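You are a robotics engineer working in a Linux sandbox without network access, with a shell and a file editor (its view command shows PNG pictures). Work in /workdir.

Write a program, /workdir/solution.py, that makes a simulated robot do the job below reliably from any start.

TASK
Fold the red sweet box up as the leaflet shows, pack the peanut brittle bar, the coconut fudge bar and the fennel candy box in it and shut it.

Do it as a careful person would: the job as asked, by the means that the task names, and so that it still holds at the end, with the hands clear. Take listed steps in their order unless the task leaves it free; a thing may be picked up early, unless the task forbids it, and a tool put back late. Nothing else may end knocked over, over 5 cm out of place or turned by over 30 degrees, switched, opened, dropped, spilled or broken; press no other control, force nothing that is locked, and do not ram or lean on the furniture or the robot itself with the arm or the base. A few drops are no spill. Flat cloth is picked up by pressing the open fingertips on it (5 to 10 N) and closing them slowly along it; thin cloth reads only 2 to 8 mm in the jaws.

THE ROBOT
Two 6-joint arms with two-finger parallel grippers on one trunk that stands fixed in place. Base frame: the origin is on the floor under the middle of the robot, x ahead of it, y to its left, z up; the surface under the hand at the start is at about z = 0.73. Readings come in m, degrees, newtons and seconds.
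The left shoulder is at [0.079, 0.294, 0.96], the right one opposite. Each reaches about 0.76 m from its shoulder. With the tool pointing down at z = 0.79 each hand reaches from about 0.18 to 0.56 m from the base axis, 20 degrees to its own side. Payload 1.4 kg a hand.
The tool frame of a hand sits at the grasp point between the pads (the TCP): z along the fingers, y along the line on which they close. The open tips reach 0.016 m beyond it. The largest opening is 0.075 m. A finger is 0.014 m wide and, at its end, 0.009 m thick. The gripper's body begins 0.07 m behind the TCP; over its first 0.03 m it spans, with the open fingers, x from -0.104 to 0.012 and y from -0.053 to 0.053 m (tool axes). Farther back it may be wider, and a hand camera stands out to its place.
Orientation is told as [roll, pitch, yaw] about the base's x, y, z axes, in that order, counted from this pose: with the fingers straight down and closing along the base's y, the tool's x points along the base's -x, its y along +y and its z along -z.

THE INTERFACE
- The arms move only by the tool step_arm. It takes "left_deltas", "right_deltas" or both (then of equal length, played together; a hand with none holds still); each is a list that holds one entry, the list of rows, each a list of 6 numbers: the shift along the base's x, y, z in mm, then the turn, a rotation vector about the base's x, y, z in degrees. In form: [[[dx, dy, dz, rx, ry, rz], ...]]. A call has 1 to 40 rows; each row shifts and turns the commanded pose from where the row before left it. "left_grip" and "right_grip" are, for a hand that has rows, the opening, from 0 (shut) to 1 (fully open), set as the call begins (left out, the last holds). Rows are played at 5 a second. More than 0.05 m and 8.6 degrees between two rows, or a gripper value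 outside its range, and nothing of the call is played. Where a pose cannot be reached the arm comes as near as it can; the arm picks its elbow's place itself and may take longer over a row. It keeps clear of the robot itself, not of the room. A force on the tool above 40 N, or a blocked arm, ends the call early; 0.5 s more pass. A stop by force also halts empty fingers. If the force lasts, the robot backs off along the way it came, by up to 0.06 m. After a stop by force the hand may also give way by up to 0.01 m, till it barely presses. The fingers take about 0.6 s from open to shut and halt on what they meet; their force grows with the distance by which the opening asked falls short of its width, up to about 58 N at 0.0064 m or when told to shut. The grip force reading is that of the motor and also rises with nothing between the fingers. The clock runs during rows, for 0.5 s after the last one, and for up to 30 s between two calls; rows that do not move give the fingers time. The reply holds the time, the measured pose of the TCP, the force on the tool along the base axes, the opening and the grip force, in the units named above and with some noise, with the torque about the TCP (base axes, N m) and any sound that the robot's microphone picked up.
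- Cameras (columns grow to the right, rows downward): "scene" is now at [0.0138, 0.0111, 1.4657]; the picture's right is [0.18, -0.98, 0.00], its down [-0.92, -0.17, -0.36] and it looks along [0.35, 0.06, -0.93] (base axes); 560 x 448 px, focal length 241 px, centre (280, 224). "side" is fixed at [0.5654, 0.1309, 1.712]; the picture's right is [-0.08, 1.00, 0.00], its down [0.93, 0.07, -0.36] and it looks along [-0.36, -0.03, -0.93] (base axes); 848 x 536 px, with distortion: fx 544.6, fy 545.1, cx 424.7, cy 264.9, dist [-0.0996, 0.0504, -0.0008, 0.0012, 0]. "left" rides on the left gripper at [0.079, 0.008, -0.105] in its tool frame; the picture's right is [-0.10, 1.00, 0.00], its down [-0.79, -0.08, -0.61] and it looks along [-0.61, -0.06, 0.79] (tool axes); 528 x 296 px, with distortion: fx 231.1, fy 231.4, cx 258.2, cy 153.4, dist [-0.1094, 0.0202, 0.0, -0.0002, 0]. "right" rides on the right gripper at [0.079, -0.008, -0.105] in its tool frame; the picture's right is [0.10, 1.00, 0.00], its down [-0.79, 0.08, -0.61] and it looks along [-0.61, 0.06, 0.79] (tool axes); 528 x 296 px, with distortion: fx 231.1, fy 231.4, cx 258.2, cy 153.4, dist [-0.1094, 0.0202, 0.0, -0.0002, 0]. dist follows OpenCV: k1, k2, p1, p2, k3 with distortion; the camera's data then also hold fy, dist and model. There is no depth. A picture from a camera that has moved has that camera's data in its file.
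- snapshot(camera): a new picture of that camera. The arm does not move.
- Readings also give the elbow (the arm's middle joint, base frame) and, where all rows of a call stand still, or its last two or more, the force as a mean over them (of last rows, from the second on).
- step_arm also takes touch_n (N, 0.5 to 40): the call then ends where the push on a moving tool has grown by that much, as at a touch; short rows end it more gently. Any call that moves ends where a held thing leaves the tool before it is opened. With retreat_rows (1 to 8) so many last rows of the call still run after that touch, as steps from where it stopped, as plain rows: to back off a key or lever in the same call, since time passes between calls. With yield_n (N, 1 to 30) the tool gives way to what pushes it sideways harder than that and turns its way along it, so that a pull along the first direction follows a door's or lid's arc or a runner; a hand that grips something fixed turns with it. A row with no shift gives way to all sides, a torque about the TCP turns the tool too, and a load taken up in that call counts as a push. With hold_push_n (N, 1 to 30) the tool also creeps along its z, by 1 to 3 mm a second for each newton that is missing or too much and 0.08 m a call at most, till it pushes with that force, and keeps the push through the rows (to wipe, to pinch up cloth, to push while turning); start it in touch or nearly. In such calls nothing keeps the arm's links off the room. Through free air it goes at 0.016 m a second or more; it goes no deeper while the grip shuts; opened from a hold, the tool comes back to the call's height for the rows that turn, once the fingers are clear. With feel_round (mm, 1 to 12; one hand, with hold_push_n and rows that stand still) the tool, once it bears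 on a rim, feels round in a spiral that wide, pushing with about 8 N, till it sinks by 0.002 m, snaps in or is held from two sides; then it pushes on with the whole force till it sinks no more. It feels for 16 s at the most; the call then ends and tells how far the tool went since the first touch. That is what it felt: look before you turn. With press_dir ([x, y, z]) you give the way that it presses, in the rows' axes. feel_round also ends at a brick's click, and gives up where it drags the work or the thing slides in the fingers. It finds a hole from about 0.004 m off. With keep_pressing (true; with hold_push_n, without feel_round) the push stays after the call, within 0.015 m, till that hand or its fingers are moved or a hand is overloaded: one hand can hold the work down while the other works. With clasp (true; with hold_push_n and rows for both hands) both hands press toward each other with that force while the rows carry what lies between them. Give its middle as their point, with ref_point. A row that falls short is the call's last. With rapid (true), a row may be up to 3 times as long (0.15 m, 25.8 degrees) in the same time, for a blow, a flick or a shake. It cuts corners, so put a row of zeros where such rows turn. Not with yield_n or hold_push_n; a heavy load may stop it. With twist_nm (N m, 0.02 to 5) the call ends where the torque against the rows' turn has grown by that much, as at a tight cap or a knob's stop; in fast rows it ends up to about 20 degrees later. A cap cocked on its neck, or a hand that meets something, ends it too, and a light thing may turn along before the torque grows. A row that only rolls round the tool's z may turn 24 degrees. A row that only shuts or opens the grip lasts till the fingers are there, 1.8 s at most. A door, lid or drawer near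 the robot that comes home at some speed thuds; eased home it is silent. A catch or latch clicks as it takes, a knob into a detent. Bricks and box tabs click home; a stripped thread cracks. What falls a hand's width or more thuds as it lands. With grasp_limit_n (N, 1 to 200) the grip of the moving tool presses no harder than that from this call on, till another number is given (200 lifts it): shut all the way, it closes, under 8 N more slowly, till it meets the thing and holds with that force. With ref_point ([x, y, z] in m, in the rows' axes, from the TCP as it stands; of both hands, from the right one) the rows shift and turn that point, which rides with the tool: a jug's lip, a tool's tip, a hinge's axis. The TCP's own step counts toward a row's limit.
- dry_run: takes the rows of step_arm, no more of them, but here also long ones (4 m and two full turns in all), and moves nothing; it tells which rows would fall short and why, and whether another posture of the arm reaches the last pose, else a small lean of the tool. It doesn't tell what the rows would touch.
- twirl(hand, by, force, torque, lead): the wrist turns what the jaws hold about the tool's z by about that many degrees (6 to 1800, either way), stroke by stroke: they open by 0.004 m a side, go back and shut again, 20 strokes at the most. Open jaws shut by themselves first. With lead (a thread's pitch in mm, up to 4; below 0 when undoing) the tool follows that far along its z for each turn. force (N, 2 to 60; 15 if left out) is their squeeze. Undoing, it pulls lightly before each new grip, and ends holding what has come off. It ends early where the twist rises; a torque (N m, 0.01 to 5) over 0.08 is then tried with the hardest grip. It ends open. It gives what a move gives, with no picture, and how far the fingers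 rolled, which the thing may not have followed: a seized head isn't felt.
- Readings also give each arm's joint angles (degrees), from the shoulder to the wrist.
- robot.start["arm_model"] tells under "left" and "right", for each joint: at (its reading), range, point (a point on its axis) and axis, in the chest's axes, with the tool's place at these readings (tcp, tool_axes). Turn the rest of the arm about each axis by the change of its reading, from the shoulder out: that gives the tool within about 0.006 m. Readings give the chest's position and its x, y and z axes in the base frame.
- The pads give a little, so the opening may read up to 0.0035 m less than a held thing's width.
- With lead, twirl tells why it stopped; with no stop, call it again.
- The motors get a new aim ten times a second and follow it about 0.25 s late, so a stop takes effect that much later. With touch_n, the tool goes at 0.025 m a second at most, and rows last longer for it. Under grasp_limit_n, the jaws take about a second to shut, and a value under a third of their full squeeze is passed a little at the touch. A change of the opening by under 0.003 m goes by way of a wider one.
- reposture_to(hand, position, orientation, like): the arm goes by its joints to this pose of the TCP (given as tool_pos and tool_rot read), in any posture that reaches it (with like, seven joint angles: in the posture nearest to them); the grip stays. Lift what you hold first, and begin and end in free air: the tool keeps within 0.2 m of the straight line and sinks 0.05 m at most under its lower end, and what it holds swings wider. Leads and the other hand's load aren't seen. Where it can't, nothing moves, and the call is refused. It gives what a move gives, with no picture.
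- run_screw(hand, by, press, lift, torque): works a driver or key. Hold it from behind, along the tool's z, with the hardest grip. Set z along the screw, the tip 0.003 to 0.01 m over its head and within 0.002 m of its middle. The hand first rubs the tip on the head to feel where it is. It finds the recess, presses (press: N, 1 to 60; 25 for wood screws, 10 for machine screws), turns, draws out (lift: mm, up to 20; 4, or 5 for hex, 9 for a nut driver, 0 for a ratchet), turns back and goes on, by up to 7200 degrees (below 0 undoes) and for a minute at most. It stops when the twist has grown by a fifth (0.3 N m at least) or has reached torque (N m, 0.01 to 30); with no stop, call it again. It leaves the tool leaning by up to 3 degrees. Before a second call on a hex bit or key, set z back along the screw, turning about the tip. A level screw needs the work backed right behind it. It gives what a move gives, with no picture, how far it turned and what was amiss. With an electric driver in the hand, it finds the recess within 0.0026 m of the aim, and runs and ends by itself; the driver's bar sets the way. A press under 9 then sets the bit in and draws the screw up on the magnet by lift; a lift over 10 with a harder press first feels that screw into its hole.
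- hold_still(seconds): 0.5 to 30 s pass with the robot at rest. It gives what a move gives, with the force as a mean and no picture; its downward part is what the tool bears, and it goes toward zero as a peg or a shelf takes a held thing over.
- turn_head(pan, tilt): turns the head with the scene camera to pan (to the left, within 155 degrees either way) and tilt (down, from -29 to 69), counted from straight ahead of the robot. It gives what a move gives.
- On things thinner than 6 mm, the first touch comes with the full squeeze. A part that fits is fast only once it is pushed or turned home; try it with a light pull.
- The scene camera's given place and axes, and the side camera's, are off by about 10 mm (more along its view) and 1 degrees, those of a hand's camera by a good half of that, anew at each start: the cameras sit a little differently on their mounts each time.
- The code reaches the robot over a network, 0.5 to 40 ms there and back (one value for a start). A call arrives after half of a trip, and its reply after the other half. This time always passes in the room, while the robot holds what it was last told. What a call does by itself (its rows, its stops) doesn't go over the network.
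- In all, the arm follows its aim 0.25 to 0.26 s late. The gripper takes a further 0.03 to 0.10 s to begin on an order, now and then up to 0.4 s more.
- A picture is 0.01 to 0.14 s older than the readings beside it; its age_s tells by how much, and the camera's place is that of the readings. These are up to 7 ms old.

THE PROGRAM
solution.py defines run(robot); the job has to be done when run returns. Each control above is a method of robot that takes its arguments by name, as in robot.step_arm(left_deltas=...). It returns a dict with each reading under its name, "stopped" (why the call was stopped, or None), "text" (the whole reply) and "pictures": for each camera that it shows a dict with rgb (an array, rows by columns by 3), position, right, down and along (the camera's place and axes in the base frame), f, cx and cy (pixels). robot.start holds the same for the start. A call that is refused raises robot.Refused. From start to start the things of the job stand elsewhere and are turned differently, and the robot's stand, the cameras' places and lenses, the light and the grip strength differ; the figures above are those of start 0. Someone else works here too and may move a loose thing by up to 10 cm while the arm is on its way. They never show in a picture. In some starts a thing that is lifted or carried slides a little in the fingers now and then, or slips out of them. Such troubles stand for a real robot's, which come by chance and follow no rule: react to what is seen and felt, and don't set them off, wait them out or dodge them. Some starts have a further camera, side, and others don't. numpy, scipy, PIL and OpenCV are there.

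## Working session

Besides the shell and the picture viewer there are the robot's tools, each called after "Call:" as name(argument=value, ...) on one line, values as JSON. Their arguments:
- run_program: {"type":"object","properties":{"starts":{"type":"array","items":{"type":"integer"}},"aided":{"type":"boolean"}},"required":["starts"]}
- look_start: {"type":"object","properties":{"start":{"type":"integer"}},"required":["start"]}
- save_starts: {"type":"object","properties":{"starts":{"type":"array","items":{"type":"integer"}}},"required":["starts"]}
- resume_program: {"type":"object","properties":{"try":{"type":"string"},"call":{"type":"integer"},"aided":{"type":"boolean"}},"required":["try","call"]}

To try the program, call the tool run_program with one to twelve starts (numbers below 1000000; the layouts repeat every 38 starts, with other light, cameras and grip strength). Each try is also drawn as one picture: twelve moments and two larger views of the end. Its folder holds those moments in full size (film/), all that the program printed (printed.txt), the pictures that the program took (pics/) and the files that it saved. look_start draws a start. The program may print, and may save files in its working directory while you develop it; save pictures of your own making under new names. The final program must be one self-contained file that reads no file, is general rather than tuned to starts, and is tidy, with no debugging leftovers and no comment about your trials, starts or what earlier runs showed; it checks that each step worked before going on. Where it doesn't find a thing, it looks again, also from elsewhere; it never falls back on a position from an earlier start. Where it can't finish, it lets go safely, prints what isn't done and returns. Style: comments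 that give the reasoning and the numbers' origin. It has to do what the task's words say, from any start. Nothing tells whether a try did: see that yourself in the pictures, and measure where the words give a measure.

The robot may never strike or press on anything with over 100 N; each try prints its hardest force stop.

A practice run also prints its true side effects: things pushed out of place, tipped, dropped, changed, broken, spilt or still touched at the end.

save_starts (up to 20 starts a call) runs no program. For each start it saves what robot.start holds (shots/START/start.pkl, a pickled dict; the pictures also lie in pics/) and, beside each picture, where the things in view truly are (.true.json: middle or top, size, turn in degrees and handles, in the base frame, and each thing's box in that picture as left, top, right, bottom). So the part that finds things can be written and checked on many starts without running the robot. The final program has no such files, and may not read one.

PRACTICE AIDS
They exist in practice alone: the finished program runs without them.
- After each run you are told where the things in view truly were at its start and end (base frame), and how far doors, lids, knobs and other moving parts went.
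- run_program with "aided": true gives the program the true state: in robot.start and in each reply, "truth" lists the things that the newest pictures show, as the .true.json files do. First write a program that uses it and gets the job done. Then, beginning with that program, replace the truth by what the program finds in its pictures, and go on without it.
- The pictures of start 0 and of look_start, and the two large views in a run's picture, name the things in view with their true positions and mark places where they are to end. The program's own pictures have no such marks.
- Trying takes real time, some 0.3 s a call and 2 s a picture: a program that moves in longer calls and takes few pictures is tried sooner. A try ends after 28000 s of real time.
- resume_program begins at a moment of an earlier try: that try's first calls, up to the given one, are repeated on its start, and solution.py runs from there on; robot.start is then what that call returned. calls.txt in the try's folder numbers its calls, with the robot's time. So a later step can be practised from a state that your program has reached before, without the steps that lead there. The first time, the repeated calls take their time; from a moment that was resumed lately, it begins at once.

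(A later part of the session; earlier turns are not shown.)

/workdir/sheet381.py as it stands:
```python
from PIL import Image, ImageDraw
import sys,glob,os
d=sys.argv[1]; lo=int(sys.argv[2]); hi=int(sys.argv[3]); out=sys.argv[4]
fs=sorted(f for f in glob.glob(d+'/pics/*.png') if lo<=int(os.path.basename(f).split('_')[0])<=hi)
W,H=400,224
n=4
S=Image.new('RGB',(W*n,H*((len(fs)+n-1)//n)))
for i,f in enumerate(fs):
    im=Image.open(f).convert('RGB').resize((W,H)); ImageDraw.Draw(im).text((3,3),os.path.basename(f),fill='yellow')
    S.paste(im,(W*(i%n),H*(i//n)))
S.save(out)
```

View /workdir/t381.png

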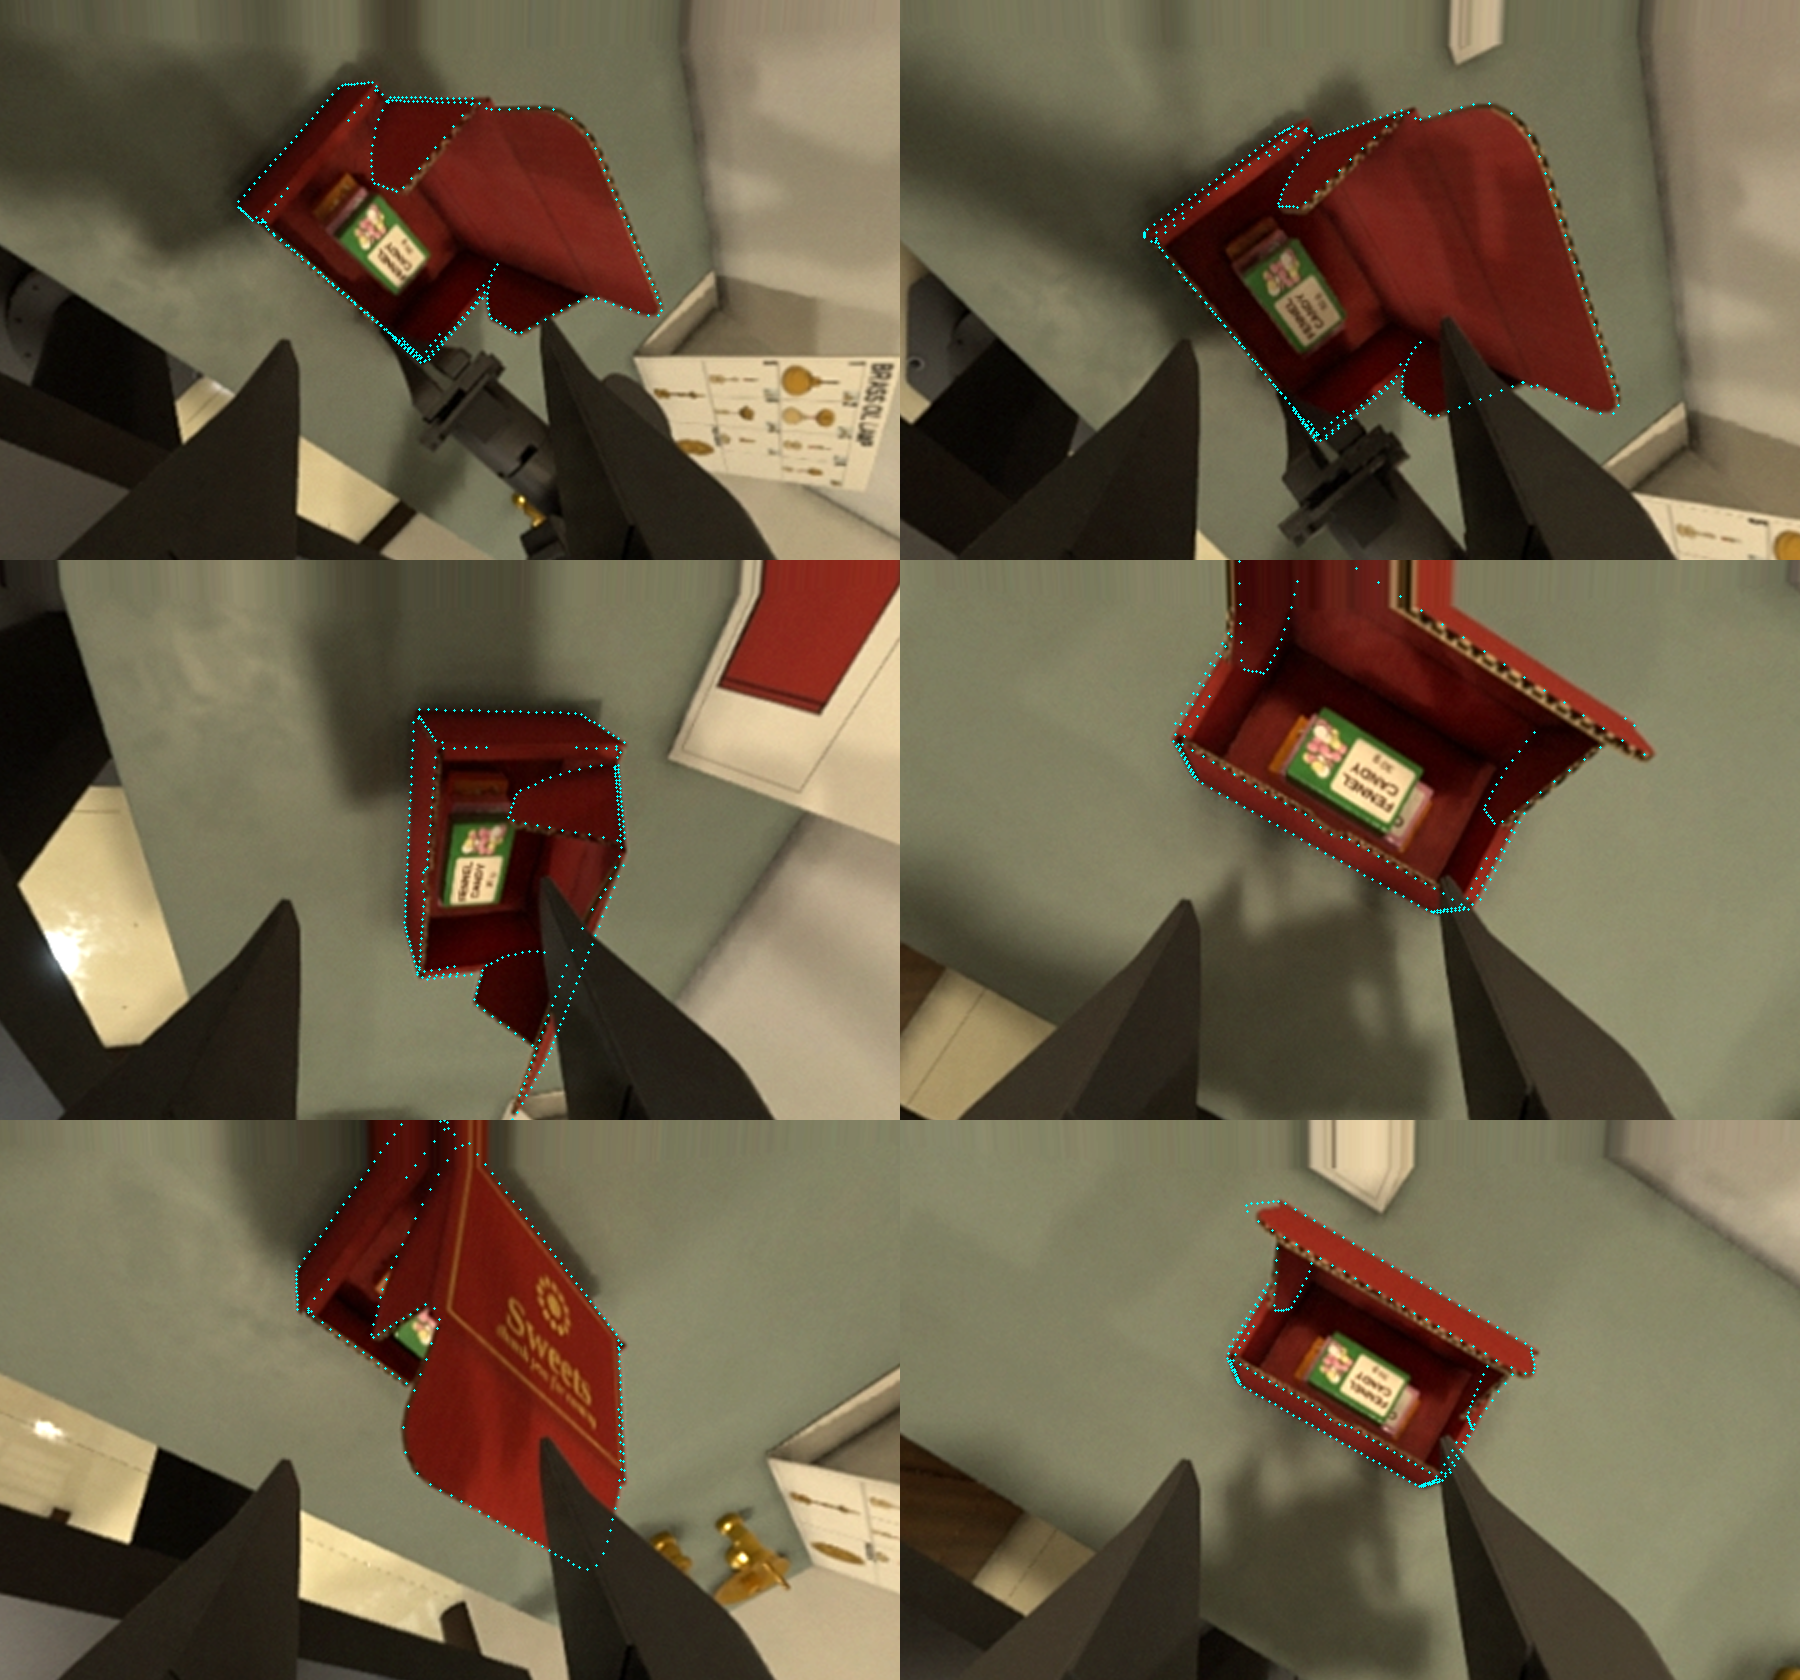

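```bash
cd /workdir; ls -dlt --time-style=full-iso runs/* | awk '{print $7,$9}' | sed 's/\.[0-9]* / /' | head -60 | column -c 200; for d in runs/09[89]* runs/100* runs/101*; do echo "== $d"; head -c 700 $d/solution.py; head -3 $d/calls.txt; wc -l $d/calls.txt; done; python3 sheet381.py runs/103_start381 1075 1200 s381.png
```

```text
== runs/098_start34
== runs/099_start34
def run(robot):
    print({k: v for k, v in robot.start.items() if 'joint' in k or 'tool' in k or 'force' in k or 'elbow' in k})
    robot.snapshot(camera='side')
    robot.turn_head(pan=0, tilt=60)
    robot.snapshot(camera='scene')
    robot.snapshot(camera='left')
    robot.snapshot(camera='right')
1 1.4 s step_arm
2 1.4 s snapshot
3 2.8 s step_arm
741 runs/099_start34/calls.txt
== runs/100_start13
from dev import *
def f(robot):
    job=Job(robot); job.survey()
    for name in SWEETS:
        job.spot(name); a=place_of(true_sweet(name))
        try: draw_out(job,name)
        except Trouble as t: print(t); job.recover()
        job.spot(name); print(name[:6],a,'->',place_of(true_sweet(name)),'seen',place_of(inv(D.G)@job.sweets[name]))
run=main(f)
== runs/100_start28
from dev import *
def f(robot):
    job=Job(robot); job.survey()
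    for name in SWEETS:
        job.spot(name); a=place_of(true_sweet(name))
        try: draw_out(job,name)
        except Trouble as t: print(t); job.recover()
        job.spot(name); print(name[:6],a,'->',place_of(true_sweet(name)),'seen',place_of(inv(D.G)@job.sweets[name]))
run=main(f)
== runs/101_start28
import sys; sys.path.insert(0,'/workdir')
from dev import *
def f(robot):
    job=Job(robot); job.survey()
    for name in SWEETS:
        job.spot(name); a=place_of(true_sweet(name))
        try: draw_out(job,name)
        except Trouble as t: print(t); job.recover()
        job.spot(name); print(name[:6],a,'->',place_of(true_sweet(name)),'seen',place_of(inv(D.G)@job.sweets[name]))
run=main(f)
1 1.4 s step_arm
2 1.5 s snapshot
3 2.9 s step_arm
137 runs/101_start28/calls.txtbash: column: command not found
head: cannot open 'runs/098_start34/solution.py' for reading: No such file or directory
head: cannot open 'runs/098_start34/calls.txt' for reading: No such file or directory
wc: runs/098_start34/calls.txt: No such file or directory
head: cannot open 'runs/100_start13/calls.txt' for reading: No such file or directory
wc: runs/100_start13/calls.txt: No such file or directory
head: cannot open 'runs/100_start28/calls.txt' for reading: No such file or directory
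wc: runs/100_start28/calls.txt: No such file or directory
```

```bash
cd /workdir; cat src/70_place.py
```

```text
# ---------------------------------------------------------------------------------------------------- moving the box

def pinch(name, angles, spot, turn, point=TIP):
    """The pose that pinches a panel; the spot and the tool's axes are given as on the flat blank."""
    return panel(name, angles) @ at((*spot, CARD / 2), turn, point)


def bend(hand, pose_at, start, end, force, point=TIP):
    """Follow pose_at from one set of angles to another."""
    count = 1 + int(np.abs(np.subtract(end, start)).max() / 5)
    hand.move(*[pose_at(*np.atleast_1d(angles)) for angles in ramp(start, end, count)], force=force, point=point,
              turn=6, step=12)


def shut_jaws(hand):
    hand.move(grip=0, wait=3)
    if not .8 < hand.width < 6:
        raise Trouble('the jaws missed the card')


# The box is held and carried by its front wall. A grip is a place along that wall and the hand's lean.
ASIDE = 50, 45                                  # this one leaves room for the other hand
GRIPS = ASIDE, (30, 20), (0, 0), (-30, -20)


def front_grip(grip, front=90, base=0):
    """Where the box is rocked back, the jaws come down upright all the same."""
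    x, lean = grip
    return pinch('front', {'base': base, 'front': front}, (x, -103), rx(90 + base) @ tilted(lean, 0, 90))


def over(pose):
    return moved(backed(pose, 45), 10 * Z)


def holding_poses(grip, angles):
    """Left alone, the box rocks back until a half raised lid lies on the table."""
    first = front_grip(grip, angles['front'], angles['back'] if 5 < angles['back'] < 45 else angles['base'])
    return np.array([front_grip(grip), first, over(first)])


def holding_ease(hand, grip, angles, boxes):
    return np.min([hand.ease(hand.world(pose, boxes)) for pose in holding_poses(grip, angles)], 0)


class Needs:
    """The poses that a hand has to take at the box, those in which it presses hard, and whether the other holds it."""

    def __init__(self, hand, poses, pressing=(), held=False):
        self.hand, self.held = hand, held
        self.poses = [(hand, pose, 0) for pose in poses] + [(hand, pose, 20) for pose in pressing]
        if held:
            self.poses += [(hand.other, pose, 0) for pose in holding_poses(ASIDE, hand.job.angles)]


PLACES = vector(*np.mgrid[270:560:15, -280:281:20, -204:25:6]).reshape(-1, 3)
AMPLE = 12                  # degrees of ease beyond which one place for the box is as good as another


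def rate(job, places, needs, angles=None):
    """How well each place of the box (x, y, yaw) suits the needs, as the least ease that it leaves."""
    angles, boxes = angles or job.angles, lying(*places.T)
    ease = np.minimum(FLOOR.read(job.room.table, put(boxes, OUTLINES[0])).min(-1) / 2, AMPLE)

    def limit(measure):
        """Hopeless places are not looked at any further."""
        left = np.flatnonzero(ease > -8)
        if len(left):
            ease[left] = np.minimum(ease[left], measure(left))

    def commanded(hand, pose, force, left):
        world = hand.world(pose, boxes[left])
        return hand.pressing(world, force) if force else world

    def arm_gap(left):
        links = {RIGHT: [], LEFT: []}
        for hand, pose, force in needs.poses:
            links[hand.side].append(hand.links(hand.inverse(commanded(hand, pose, force, left)))[:, ::2])
        return np.min([norm(a[:, :, None] - b[:, None]).min((1, 2)) for a in links[RIGHT] for b in links[LEFT]], 0)

    for hand, pose, force in needs.poses:
        limit(lambda left: hand.ease(commanded(hand, pose, force, left)))
        if put(pose, TIP)[2] < 5:                           # these fingertips have to stand on the table
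            limit(lambda left: FLOOR.read(job.room.table, put(hand.world(pose, boxes[left]), TIP)) / 3)
    limit(lambda left: job.room.clearance(put(boxes[left], rim(angles))).min(-1) / 3)
    if angles['front'] > 60:                                # carried by that wall, the box goes the straight way
        limit(lambda left: job.room.clearance(put(lying(*way_to(job, places[left], 4)[:3].T), rim(angles))).min((1, 2)))
    if needs.held:
        limit(lambda left: (arm_gap(left) - ARM_GAP) / 2)
    elif angles['front'] > 60:                              # some hand has to be able to fetch the box from there
        limit(lambda left: np.max([holding_ease(hand, grip, angles, boxes[left])
                                   for hand in job.hands.values() for grip in GRIPS], 0))
    # The wrist's motor should keep off the lid: coming down on its edge, it is held up.
    left = np.flatnonzero(ease > 0)
    motors = np.array([hand.motor(hand.world(pose, boxes[left])) for hand, pose, _ in needs.poses])
    motors = dot(np.swapaxes(boxes[left, :3, :3], 1, 2), (motors - boxes[left, :3, 3])[..., None, :])
    gaps = card_distance(motors, angles)
    ease[left] *= np.interp(gaps.min(0), (30, 48), (.45, 1))
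    for place in job.awkward:
        ease -= 8 * (effort(place, places) < .5)
    return ease


def effort(start, places):
    return norm(places[..., :2] - start[:2]) / 100 + np.abs(wrap(places[..., 2] - start[2])) / 30


def best_place(job, choices, angles=None):
    """Among places and choices of needs, the pair that suits best. The box is not moved for a small gain."""
    places = np.vstack([place_of(job.box), PLACES])
    eases = np.array([rate(job, places, needs, angles) for needs in choices])
    scores = eases + 4 * np.minimum(eases - 5, 0) - effort(places[0], places)
    scores[:, 0] += AMPLE * (eases[:, 0] > 6)
    for name, pose in job.sweets.items():                   # nor does it go for little where a sweet has to make way
        if name not in job.packed:
            points = put(inv(lying(*places.T)) @ pose, solid(name)[4:])
            scores -= 2 * (1 + job.moves.count(name)) * (card_distance(points, angles or job.angles).min(-1) < 25)
    choice, i = np.unravel_index(scores.argmax(), scores.shape)
    return places[i], choices[choice]


def way_to(job, place, count=12):
    change = place - place_of(job.box)
    change[..., 2] = wrap(change[..., 2])
    return place_of(job.box) + np.multiply.outer(ramp(0, 1, count), change)


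def carry(hand, place, force):
    """Slide the box over the table by the panel in the jaws."""
    job, grip = hand.job, inv(hand.job.box) @ hand.aim
    hand.clear_way()
    way = way_to(job, place, 2 + int(4 * effort(place_of(job.box), place)))
    job.fresh = False
    try:
        hand.go(lying(*way.T) @ grip, force=force, step=18, turn=5)
    finally:
        job.move_box(lying(*place_of(hand.pose() @ inv(grip))))
    hand.go(job.box @ grip)             # friction leaves the soft arm a little short; it must not go on pulling


def hold(hand, grip):
    job = hand.job
    if hand.holding == grip:
        return
    job.let_go()
    job.look()
    hand.clear_way()
    start = job.angles['front'], job.angles['base']
    pose = front_grip(grip, *start)
    hand.approach(over(pose), 34)
    job.fresh, hand.holding = False, grip
    hand.move(backed(pose, 30), pose, step=12)
    shut_jaws(hand)
    bend(hand, partial(front_grip, grip), start, (90, 0), 2)
    job.angles |= {'front': 90, 'base': 0}


def drag(job, starts, ways, gains):
    """Press the shut fingertips on one of the starts and draw them along a way of high gain. They lean as they must."""
    job.let_go()
    count = 4000
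    turns, starts = random_turns(job.rng, count), job.rng.choice(starts, count)
    chosen = job.rng.integers(len(ways), size=count)
    ends = starts + (ways + 12 * unit(ways))[chosen]        # the soft arm trails by that much
    fingers = put(turns, np.vstack(hand_parts(0)[:2]))
    poses = moved(turns[:, None], np.stack([starts, ends], 1) - fingers[range(count), fingers[..., 2].argmin(1), None])
    points = put(poses[:, 0], np.vstack(hand_parts(0))[::3])
    gaps = [job.card_distance(points), *[sweet_distance(name, pose, points) for name, pose in job.sweets.items()]]
    gaps = np.where(points[..., 2] > starts[:, 2:] + 12, np.min(gaps, 0), 15).min(-1)
    options = []
    for hand in job.hands.values():
        ease = np.minimum(np.minimum(hand.ease(poses), hand.ease(backed(poses, 35))).min(1), gaps - 3)
        scores = np.minimum(ease, 8) - 8 * turns[:, 2, 2] + 20 * gains[chosen]
        options += [(scores[i], hand, poses[i]) for i in np.flatnonzero(ease > 1)]
    if not options:
        raise Trouble('no fingertip can get at what is to be moved')
    _, hand, (first, last) = max(options, key=lambda option: option[0])
    hand.clear_way()
    hand.travel(backed(first, 35), 0)
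    job.fresh = False
    hand.go(backed(first, 3), step=10)
    hand.go(first, force=3)
    hand.go(last, step=10)
    hand.go(backed(hand.pose(), 4), force=0)
    hand.go(backed(hand.aim, 35), step=12)


def tow(job, place):
    """Where no hand can get at the front wall, a fingertip on the box's floor drags it some way toward a place."""
    way = 55 * unit((place - place_of(job.box)) * (1, 1, 0))
    drag(job, put(job.box, vector([-50, 0, 50], [[-20], [10], [35]], CARD).reshape(-1, 3)), way[None], np.ones(1))
    job.move_box(moved(job.box, .7 * way))
    raise Trouble('the box had to be towed')


def bring(job, place, keeper):
    """Carry the box to a place, changing hands where one cannot go on. The keeper is to hold it there, if any is."""
    for _ in range(4):
        if effort(place_of(job.box), place) < .2:
            return
        way = np.vstack([place_of(job.box), way_to(job, place)])
        eases = {(hand, grip): hand.ease(hand.world(front_grip(grip), lying(*way.T)))
                 for hand in job.hands.values() for grip in GRIPS}
        for (hand, grip), ease in eases.items():
            if hand.holding != grip:
                ease[0] = holding_ease(hand, grip, job.angles, job.box)
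        least = np.clip(np.max([*eases.values()], 0).min() - .5, -3, 3)
        counts = {option: np.cumprod(ease > least).sum() for option, ease in eases.items()}
        hand, grip = max(counts, key=lambda option: (counts[option], option[0].holding == option[1],
                                                     option == (keeper, ASIDE), min(eases[option].min(), 8)))
        if counts[hand, grip] < 2:
            tow(job, place)
        hold(hand, grip)
        carry(hand, way[counts[hand, grip] - 1], 2)


def arrange(job, poses, sides=(RIGHT, LEFT), pressing=(), held=False):
    """Put the box where one hand can take these poses, with the other holding it if need be. Returns that hand."""
    place, needs = best_place(job, [Needs(job.hands[side], poses, pressing, held) for side in sides])
    hand = needs.hand
    make_way(job, lying(*way_to(job, place).T), needs.poses)
    bring(job, place, hand.other if held else None)
    if held:
        hold(hand.other, ASIDE)
        hand.other.move(force=8)
    else:
        job.let_go()
    job.look()
    hand.clear_way()
    return hand


# ---- The flat blank offers nothing to grip, so a fingertip on the table shoves its edge.

GYRATION = 150              # friction resists the blank's turning as if it all acted this far from its middle


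def list_shoves():
    """For pushes square to the blank's straight edges: the fingertip's spot, its direction, and the blank's motions."""
    outside = np.min(OUTSIDE, 0)
    points, normals = (values[EDGE_IS_CUT][::3] for values in (EDGE_POINTS * (1, 1, 0), EDGE_NORMALS))
    tangents = np.cross(normals, Z)
    good = np.all([SHEET.read(outside, points + 17 * normals) > 14]
                  + [np.abs(SHEET.read(outside, points + along * tangents)) < 2 for along in (-12, 12)], 0)
    for point, normal in zip(points[good], normals[good]):
        for direction in put(rz([-12, 0, 12]), -normal):
            turning = np.cross(point - MIDDLE, direction)[2] / GYRATION ** 2 + 1e-6
            pivot = twist(Z, MIDDLE + np.cross(Z, direction) / turning)
            lever = norm(put(pivot, point))
            for length in (20, 45, 75, 110, 150):           # of the fingertip's way
                angles = np.linspace(0, length, 8) * np.sign(turning) / lever / DEG
                yield point + 8 * normal, direction, screw(pivot, angles)


def shove_poses(hand, places, directions):
    """Poses for a fingertip at the places, and their ease. Tilted into its push, a fingertip rides over the card."""
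    away = (places - hand.pivots[0]) * (1, 1, 0)
    tilt = np.clip((norm(away).max(-1) - 420) / 4.5, 0, np.where(dot(unit(away[:, 0]), directions) < .2, 30, 6))
    poses = np.array([hand.upright(places + Z * 5 * sin(tilt)[:, None, None], tilt[:, None], yaw)
                      for yaw in (0, 70, -70)])
    ease = np.minimum(hand.ease(poses[:, :, ::2]), FLOOR.read(hand.job.room.table, places[:, ::2]) / 3).min(-1)
    best = np.minimum(ease, 8).argmax(0), np.arange(len(places))
    return poses[best], ease[best]


SHOVE_SPOTS, SHOVE_DIRECTIONS, SHOVE_MOTIONS = map(np.array, zip(*list_shoves()))
REACH = Grid((96, -720), (720, 720), 12)


def shove_ways(box):
    """For each push from this pose of the blank: its poses on the way, and the fingertip's places from 9 mm before."""
    boxes = box @ SHOVE_MOTIONS
    ways = dot(boxes[..., :3, :3], SHOVE_SPOTS[:, None, None]) + boxes[..., :3, 3]
    return boxes, np.concatenate([put(box, SHOVE_SPOTS - 9 * SHOVE_DIRECTIONS)[:, None], ways], 1)


def first_shove(job, goals, reachable):
    """Which of the reachable pushes begins the best series toward one of the goal places, by a best-first search."""
    def coordinates(boxes):
        return np.concatenate([put(boxes, MIDDLE)[..., :2], GYRATION * boxes[..., :2, 0]], -1)

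    tree, edge, cells = cKDTree(coordinates(lying(*goals.T))), rim({}), REACH.points.reshape(-1, 1, 3)
    maps = [shove_poses(hand, cells, -X + 0 * cells[:, 0])[1].reshape(REACH.shape) > 5 for hand in job.hands.values()]
    queue, seen, best = [(0, 0, -1, 0, job.box)], set(), (np.inf, None)
    while queue and len(seen) < 250 and queue[0][0] < best[0]:
        _, spent, first, _, box = heappop(queue)
        if (cell := tuple(coordinates(box) // 24)) in seen:
            continue
        seen.add(cell)
        boxes, ways = shove_ways(box)
        within_reach = reachable if first < 0 else np.any([REACH.read(reach, ways).all(1) for reach in maps], 0)
        pushes = np.flatnonzero(within_reach)
        room = job.room.clearance(put(boxes[pushes], edge)).min(-1)
        table = FLOOR.read(job.room.table, put(boxes[pushes], MIDDLE))
        pushes = pushes[(room.min(1) >= np.minimum(room[:, 0] - 4, 15)) & (table[:, -1] >= np.minimum(table[:, 0], 70))]
        for i, left in zip(pushes, tree.query(coordinates(boxes[pushes, -1]))[0]):
            # Pushes go less true the longer they are, and the first one should bring some gain of its own.
            cost = spent + 15 + .03 * norm(ways[i, -1] - ways[i, 0]) + .2 * left * (first < 0)
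            heappush(queue, (cost + left, cost, i if first < 0 else first, len(queue) + 1e6 * len(seen), boxes[i, -1]))
            best = min(best, (cost + 3 * left, i if first < 0 else first))
    if best[1] is None:
        raise Trouble('the blank cannot be shoved')
    return best[1]


def shove(job, goals):
    """Push the blank once, on its way to one of the goal places."""
    (boxes, ways), directions = shove_ways(job.box), SHOVE_DIRECTIONS @ job.box[:3, :3].T
    plans = {hand: shove_poses(hand, ways, directions) for hand in job.hands.values()}
    i = first_shove(job, goals, np.max([ease for _, ease in plans.values()], 0) > 4)
    hand = max(plans, key=lambda hand: plans[hand][1][i])
    poses = plans[hand][0][i]
    if make_way(job, boxes[i], [], ways[i]):
        return
    hand.clear_way()
    hand.travel(moved(poses[0], 30 * Z), 0)
    job.fresh = False
    hand.go(moved(poses[0], 2 * Z), step=10)
    hand.go(poses[0], force=1)
    rise = 0
    for part in np.array_split(np.arange(1, 9), 3):
        hand.go(moved(poses[part], rise * Z), step=12)
        while hand.lag() > 12 and rise < 6:                 # the fingertip sticks to the table
            rise += 1.5
            hand.go(moved(poses[part[-1]], rise * Z))
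        job.move_box(boxes[i, part[-1] - 1])
        if hand.lag() > 25:                                 # the blank has met something
            break
    hand.go(moved(hand.pose(), 35 * Z - 5 * directions[i]), force=0, step=12)


def lay_out(job, poses, pressing):
    """The hand that can take these poses at the flat blank; if neither can, None, after a shove to a better place."""
    choices = [Needs(hand, poses, pressing) for hand in job.hands.values()]
    places = np.vstack([place_of(job.box), PLACES])
    scores = np.array([rate(job, places, needs) for needs in choices])
    if scores[:, 0].max() < min(scores.max() - 4, 5):
        return shove(job, places[scores.max(0) > min(scores.max() - 1.5, 10)])
    needs = choices[scores[:, 0].argmax()]
    if not make_way(job, job.box[None], needs.poses):
        needs.hand.clear_way()
        return needs.hand
```

View /workdir/s381.png

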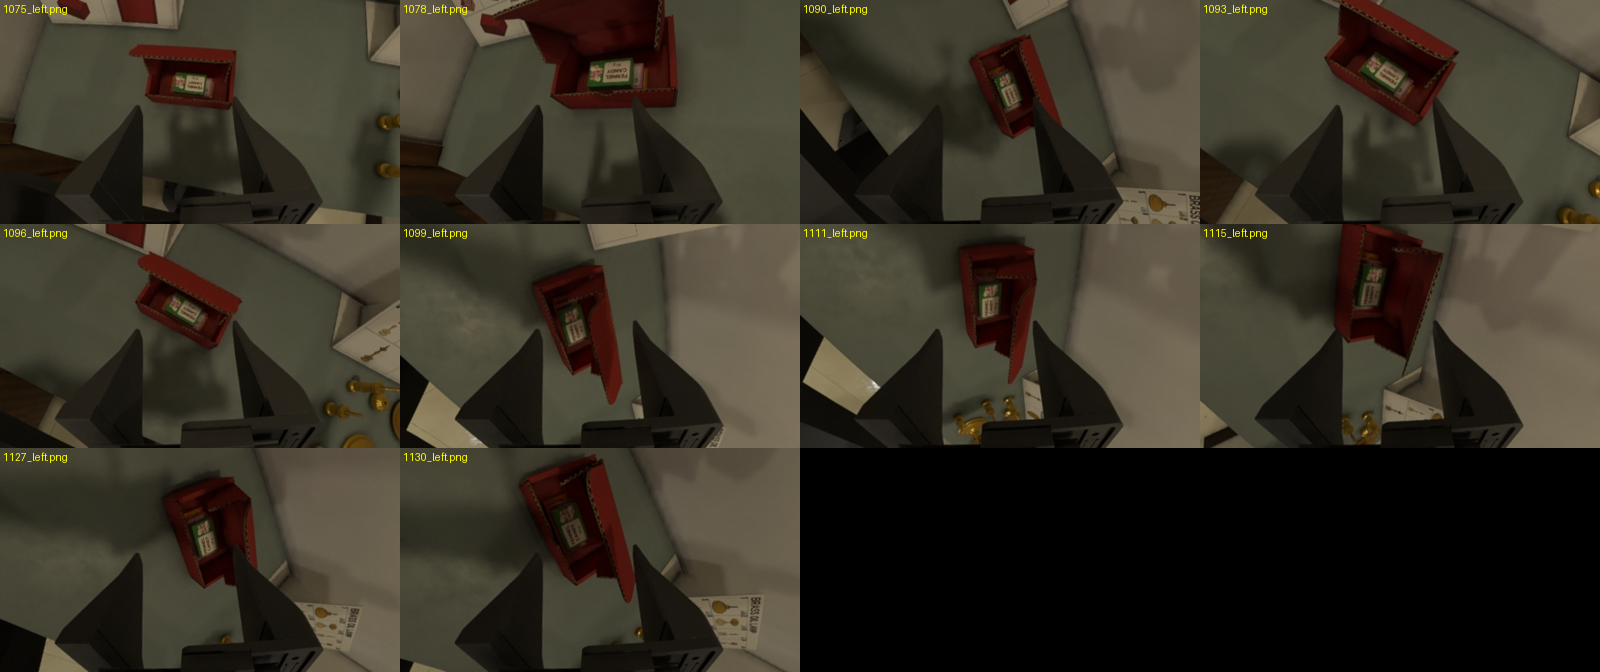

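```bash
cd /workdir; cat src/20_blank.py; grep -n "def hand_parts" -A32 src/30_arm.py src/40_hand.py | cut -d- -f3-; sed -n 1,34p src/80_fold.py; grep -n "def tilted" -A5 src/*.py;  grep -n "def at(" -A5 src/*.py
```

```text
# ---------------------------------------------------------------------------------------------------- the box

CARD = 3                    # thickness; the creases turn about the card's middle


def mirrored(outline):
    return [(-x, y) for x, y in outline[::-1]]


def whole(half):
    return half + mirrored(half)


# The flat blank, measured in rectified pictures. For each panel: its parent, a point of its crease, the direction
# from the crease to its free end, and its outline (counterclockwise). Angles are 0 when flat, positive folded in.
EAR = [(89.9, 62.8), (142, 62.8), (145.3, 65.5), (145.3, 106), (123, 119.5), (89.9, 122.5)]
PANELS = {
    'base': (None, (0, 59), -Y, whole([(93.3, -59), (93.3, 59)])),      # the lid's weight can rock the box back
    'front': ('base', (0, -59), -Y, whole([(0, -113.5), (7.4, -116.6), (10.5, -124), (89.9, -123.5), (89.9, -59)])),
    'back': ('base', (0, 59), Y, whole([(89.9, 59), (89.9, 123.8)])),
    'lid': ('back', (0, 123.8), Y, whole([(82, 123.8), (82, 238.5)])),
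    'flap': ('lid', (0, 238.5), Y, whole([(78.3, 238.5), (78.3, 279), (75.8, 288), (69, 294.8), (60, 297.3)])),
}
SIDE_PANELS = {
    'front ear': ('front', (89.9, 0), X, [(x, -y) for x, y in EAR[::-1]]),
    'back ear': ('back', (89.9, 0), X, EAR),
    'outer': ('base', (93.3, 0), X, [(93.3, -60.3), (158.3, -60.3), (158.3, 60.3), (93.3, 60.3)]),
    'top': ('outer', (158.3, 0), X, [(158.3, -56), (165.1, -56), (165.1, 56), (158.3, 56)]),
    'inner': ('top', (165.1, 0), X, [(165.1, -56), (228.5, -54), (228.5, 54), (165.1, 56)]),
    'wing': ('lid', (82, 0), X, [(82, 126.5), (95, 129.5), (108, 137.5), (124, 153.5), (138.5, 175),
                                 (138.5, 212.5), (82, 232)]),
}


def on_side(name, side):
    return 'left ' + name if side == LEFT and name in SIDE_PANELS else name


PANELS |= SIDE_PANELS
PANELS |= {on_side(name, LEFT): (on_side(parent, LEFT), (-x, y), -out, mirrored(outline))
           for name, (parent, (x, y), out, outline) in SIDE_PANELS.items()}
NAMES = list(PANELS)
PARENTS = [NAMES.index(parent or 'base') for parent, _, _, _ in PANELS.values()]
OUTLINES = [vector(*np.transpose(outline), CARD / 2) for _, _, _, outline in PANELS.values()]
CREASES = np.array([twist(np.cross(out, Z), (*point, CARD / 2)) for _, point, out, _ in PANELS.values()])
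RIDES_ON = np.eye(len(NAMES), dtype=bool)           # [i, j]: panel i moves when crease j turns
for child, parent in enumerate(PARENTS):
    RIDES_ON[child] |= RIDES_ON[parent]

SHEET = Grid((-290, -185), (290, 360), 1)
OUTSIDE = [SHEET.distance(SHEET.fill(outline)) for outline in OUTLINES]      # in-plane distance from each panel
MIDDLE = np.array([0, 59, 0.])                      # the flat blank's centre of area


def frames(angles):
    """For each panel, the pose that takes it from the flat blank to its folded place in the box frame."""
    poses = screw(CREASES, [angles.get(name, 0) for name in NAMES])
    for child in range(1, len(NAMES)):
        poses[child] = poses[PARENTS[child]] @ poses[child]
    return poses


def panel(name, angles):
    return frames(angles)[NAMES.index(name)]


def corners(angles):
    return np.vstack([put(pose, outline) for pose, outline in zip(frames(angles), OUTLINES)])


def card_distance(points, angles):
    """Distance from points in the box frame to the nearest panel."""
    nearest = np.inf
    for pose, outside in zip(inv(frames(angles)), OUTSIDE):
        flat = put(pose, points)
        nearest = np.minimum(nearest, np.hypot(np.maximum(SHEET.read(outside, flat), 0), flat[..., 2] - CARD / 2))
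    return nearest - CARD / 2


def edge_samples(spacing):
    """Points along all panel outlines, with their outward normals and their panels' numbers."""
    rows = []
    for number, outline in enumerate(OUTLINES):
        for a, b in zip(outline, np.roll(outline, -1, 0)):
            count = int(norm(b - a) / spacing)
            rows += [(*(a + (b - a) * (i + .5) / count), *np.cross(unit(b - a), Z), number) for i in range(count)]
    rows = np.array(rows)
    return rows[:, :3], rows[:, 3:6], rows[:, 6].astype(int)


EDGE_POINTS, EDGE_NORMALS, EDGE_PANELS = edge_samples(6)
EDGE_IS_CUT = np.min([SHEET.read(outside, EDGE_POINTS + 2 * EDGE_NORMALS) for outside in OUTSIDE], 0) > 0


def rim(angles):
    """Points every 24 mm along the card's cut edges, in the box frame."""
    poses, points = frames(angles)[EDGE_PANELS[EDGE_IS_CUT][::4]], EDGE_POINTS[EDGE_IS_CUT][::4]
    return dot(poses[:, :3, :3], points[:, None]) + poses[:, :3, 3]

src/40_hand.py:45:def hand_parts(width):
    finger = FINGER + Y * width / 2
    return [finger, finger * (1, -1, 1), BODY, WRIST, CAMERA]


def tilted(lean, pitch, yaw=0):
    """Tool axes in the box frame: its body leans toward +x and pitches to the front; at yaw 90 the camera is at +x."""
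    return ry(lean) @ rx(pitch) @ rz(yaw) @ DOWN


def at(place, turn, point=TIP):
    """The pose with these axes that has a point of the tool at the place."""
    return shift(np.asarray(place, float)) @ turn @ shift(-np.asarray(point, float))


def moved(pose, offset):
    return shift(np.asarray(offset, float)) @ pose


def backed(pose, distance):
    return pose @ shift(-distance * Z)


def random_turns(rng, count):
    """Tool axes with the fingers within 60 degrees of straight down."""
    return rz(rng.uniform(0, 360, count)) @ ry(180 - 60 * np.sqrt(rng.random(count))) @ rz(rng.uniform(0, 360, count))


def ramp(a, b, count):
    """Evenly spaced values after a, up to b."""
    return np.linspace(a, b, count + 1)[1:]


# ---------------------------------------------------------------------------------------------------- folding

# A crease springs back to about 0.6 x (the greatest angle that it has had - 11), a little less after a short hold.
# So whatever has to stand upright by itself is folded to 150 or more and held there.

FINE_FINGER = finger_points(2, 56)
CORNER = np.array([6, 0, 16.])      # the edge of the fingertips that is lowest when the hand leans toward its camera


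def touch(name, angles, spot, turn, width=0):
    """The pose with these axes in which a fingertip over a spot of a panel just touches its outside.

    With open jaws, it is the finger at +y that touches.
    """
    pose = panel(name, angles)
    point = fingertip(width)
    fingers = FINE_FINGER + Y * width / 2 if width else np.vstack([FINE_FINGER, FINE_FINGER * (1, -1, 1)])
    flat = (fingers - point) @ turn[:3, :3].T @ pose[:3, :3] + (*spot, 0)
    over = SHEET.read(OUTSIDE[NAMES.index(name)], flat) <= 0
    return at(put(pose, np.array([*spot, -flat[over, 2].max()])), turn, point)


def fingertip(width):
    return TIP + Y * (width / 2 + 4.5) if width else TIP


def keyed(keys, value):
    """Interpolate in a table whose first column rises."""
    first, *others = np.transpose(keys)
    return [np.interp(value, first, column) for column in others]


class Straddle:
    """Lifts a panel that lies flat. One finger stands against its edge, the other presses on its crease; they squeeze
src/40_hand.py:50:def tilted(lean, pitch, yaw=0):
src/40_hand.py-51-    """Tool axes in the box frame: its body leans toward +x and pitches to the front; at yaw 90 the camera is at +x."""
src/40_hand.py-52-    return ry(lean) @ rx(pitch) @ rz(yaw) @ DOWN
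src/40_hand.py-53-
src/40_hand.py-54-
src/40_hand.py-55-def at(place, turn, point=TIP):
src/40_hand.py:55:def at(place, turn, point=TIP):
src/40_hand.py-56-    """The pose with these axes that has a point of the tool at the place."""
src/40_hand.py-57-    return shift(np.asarray(place, float)) @ turn @ shift(-np.asarray(point, float))
src/40_hand.py-58-
src/40_hand.py-59-
src/40_hand.py-60-def moved(pose, offset):
```

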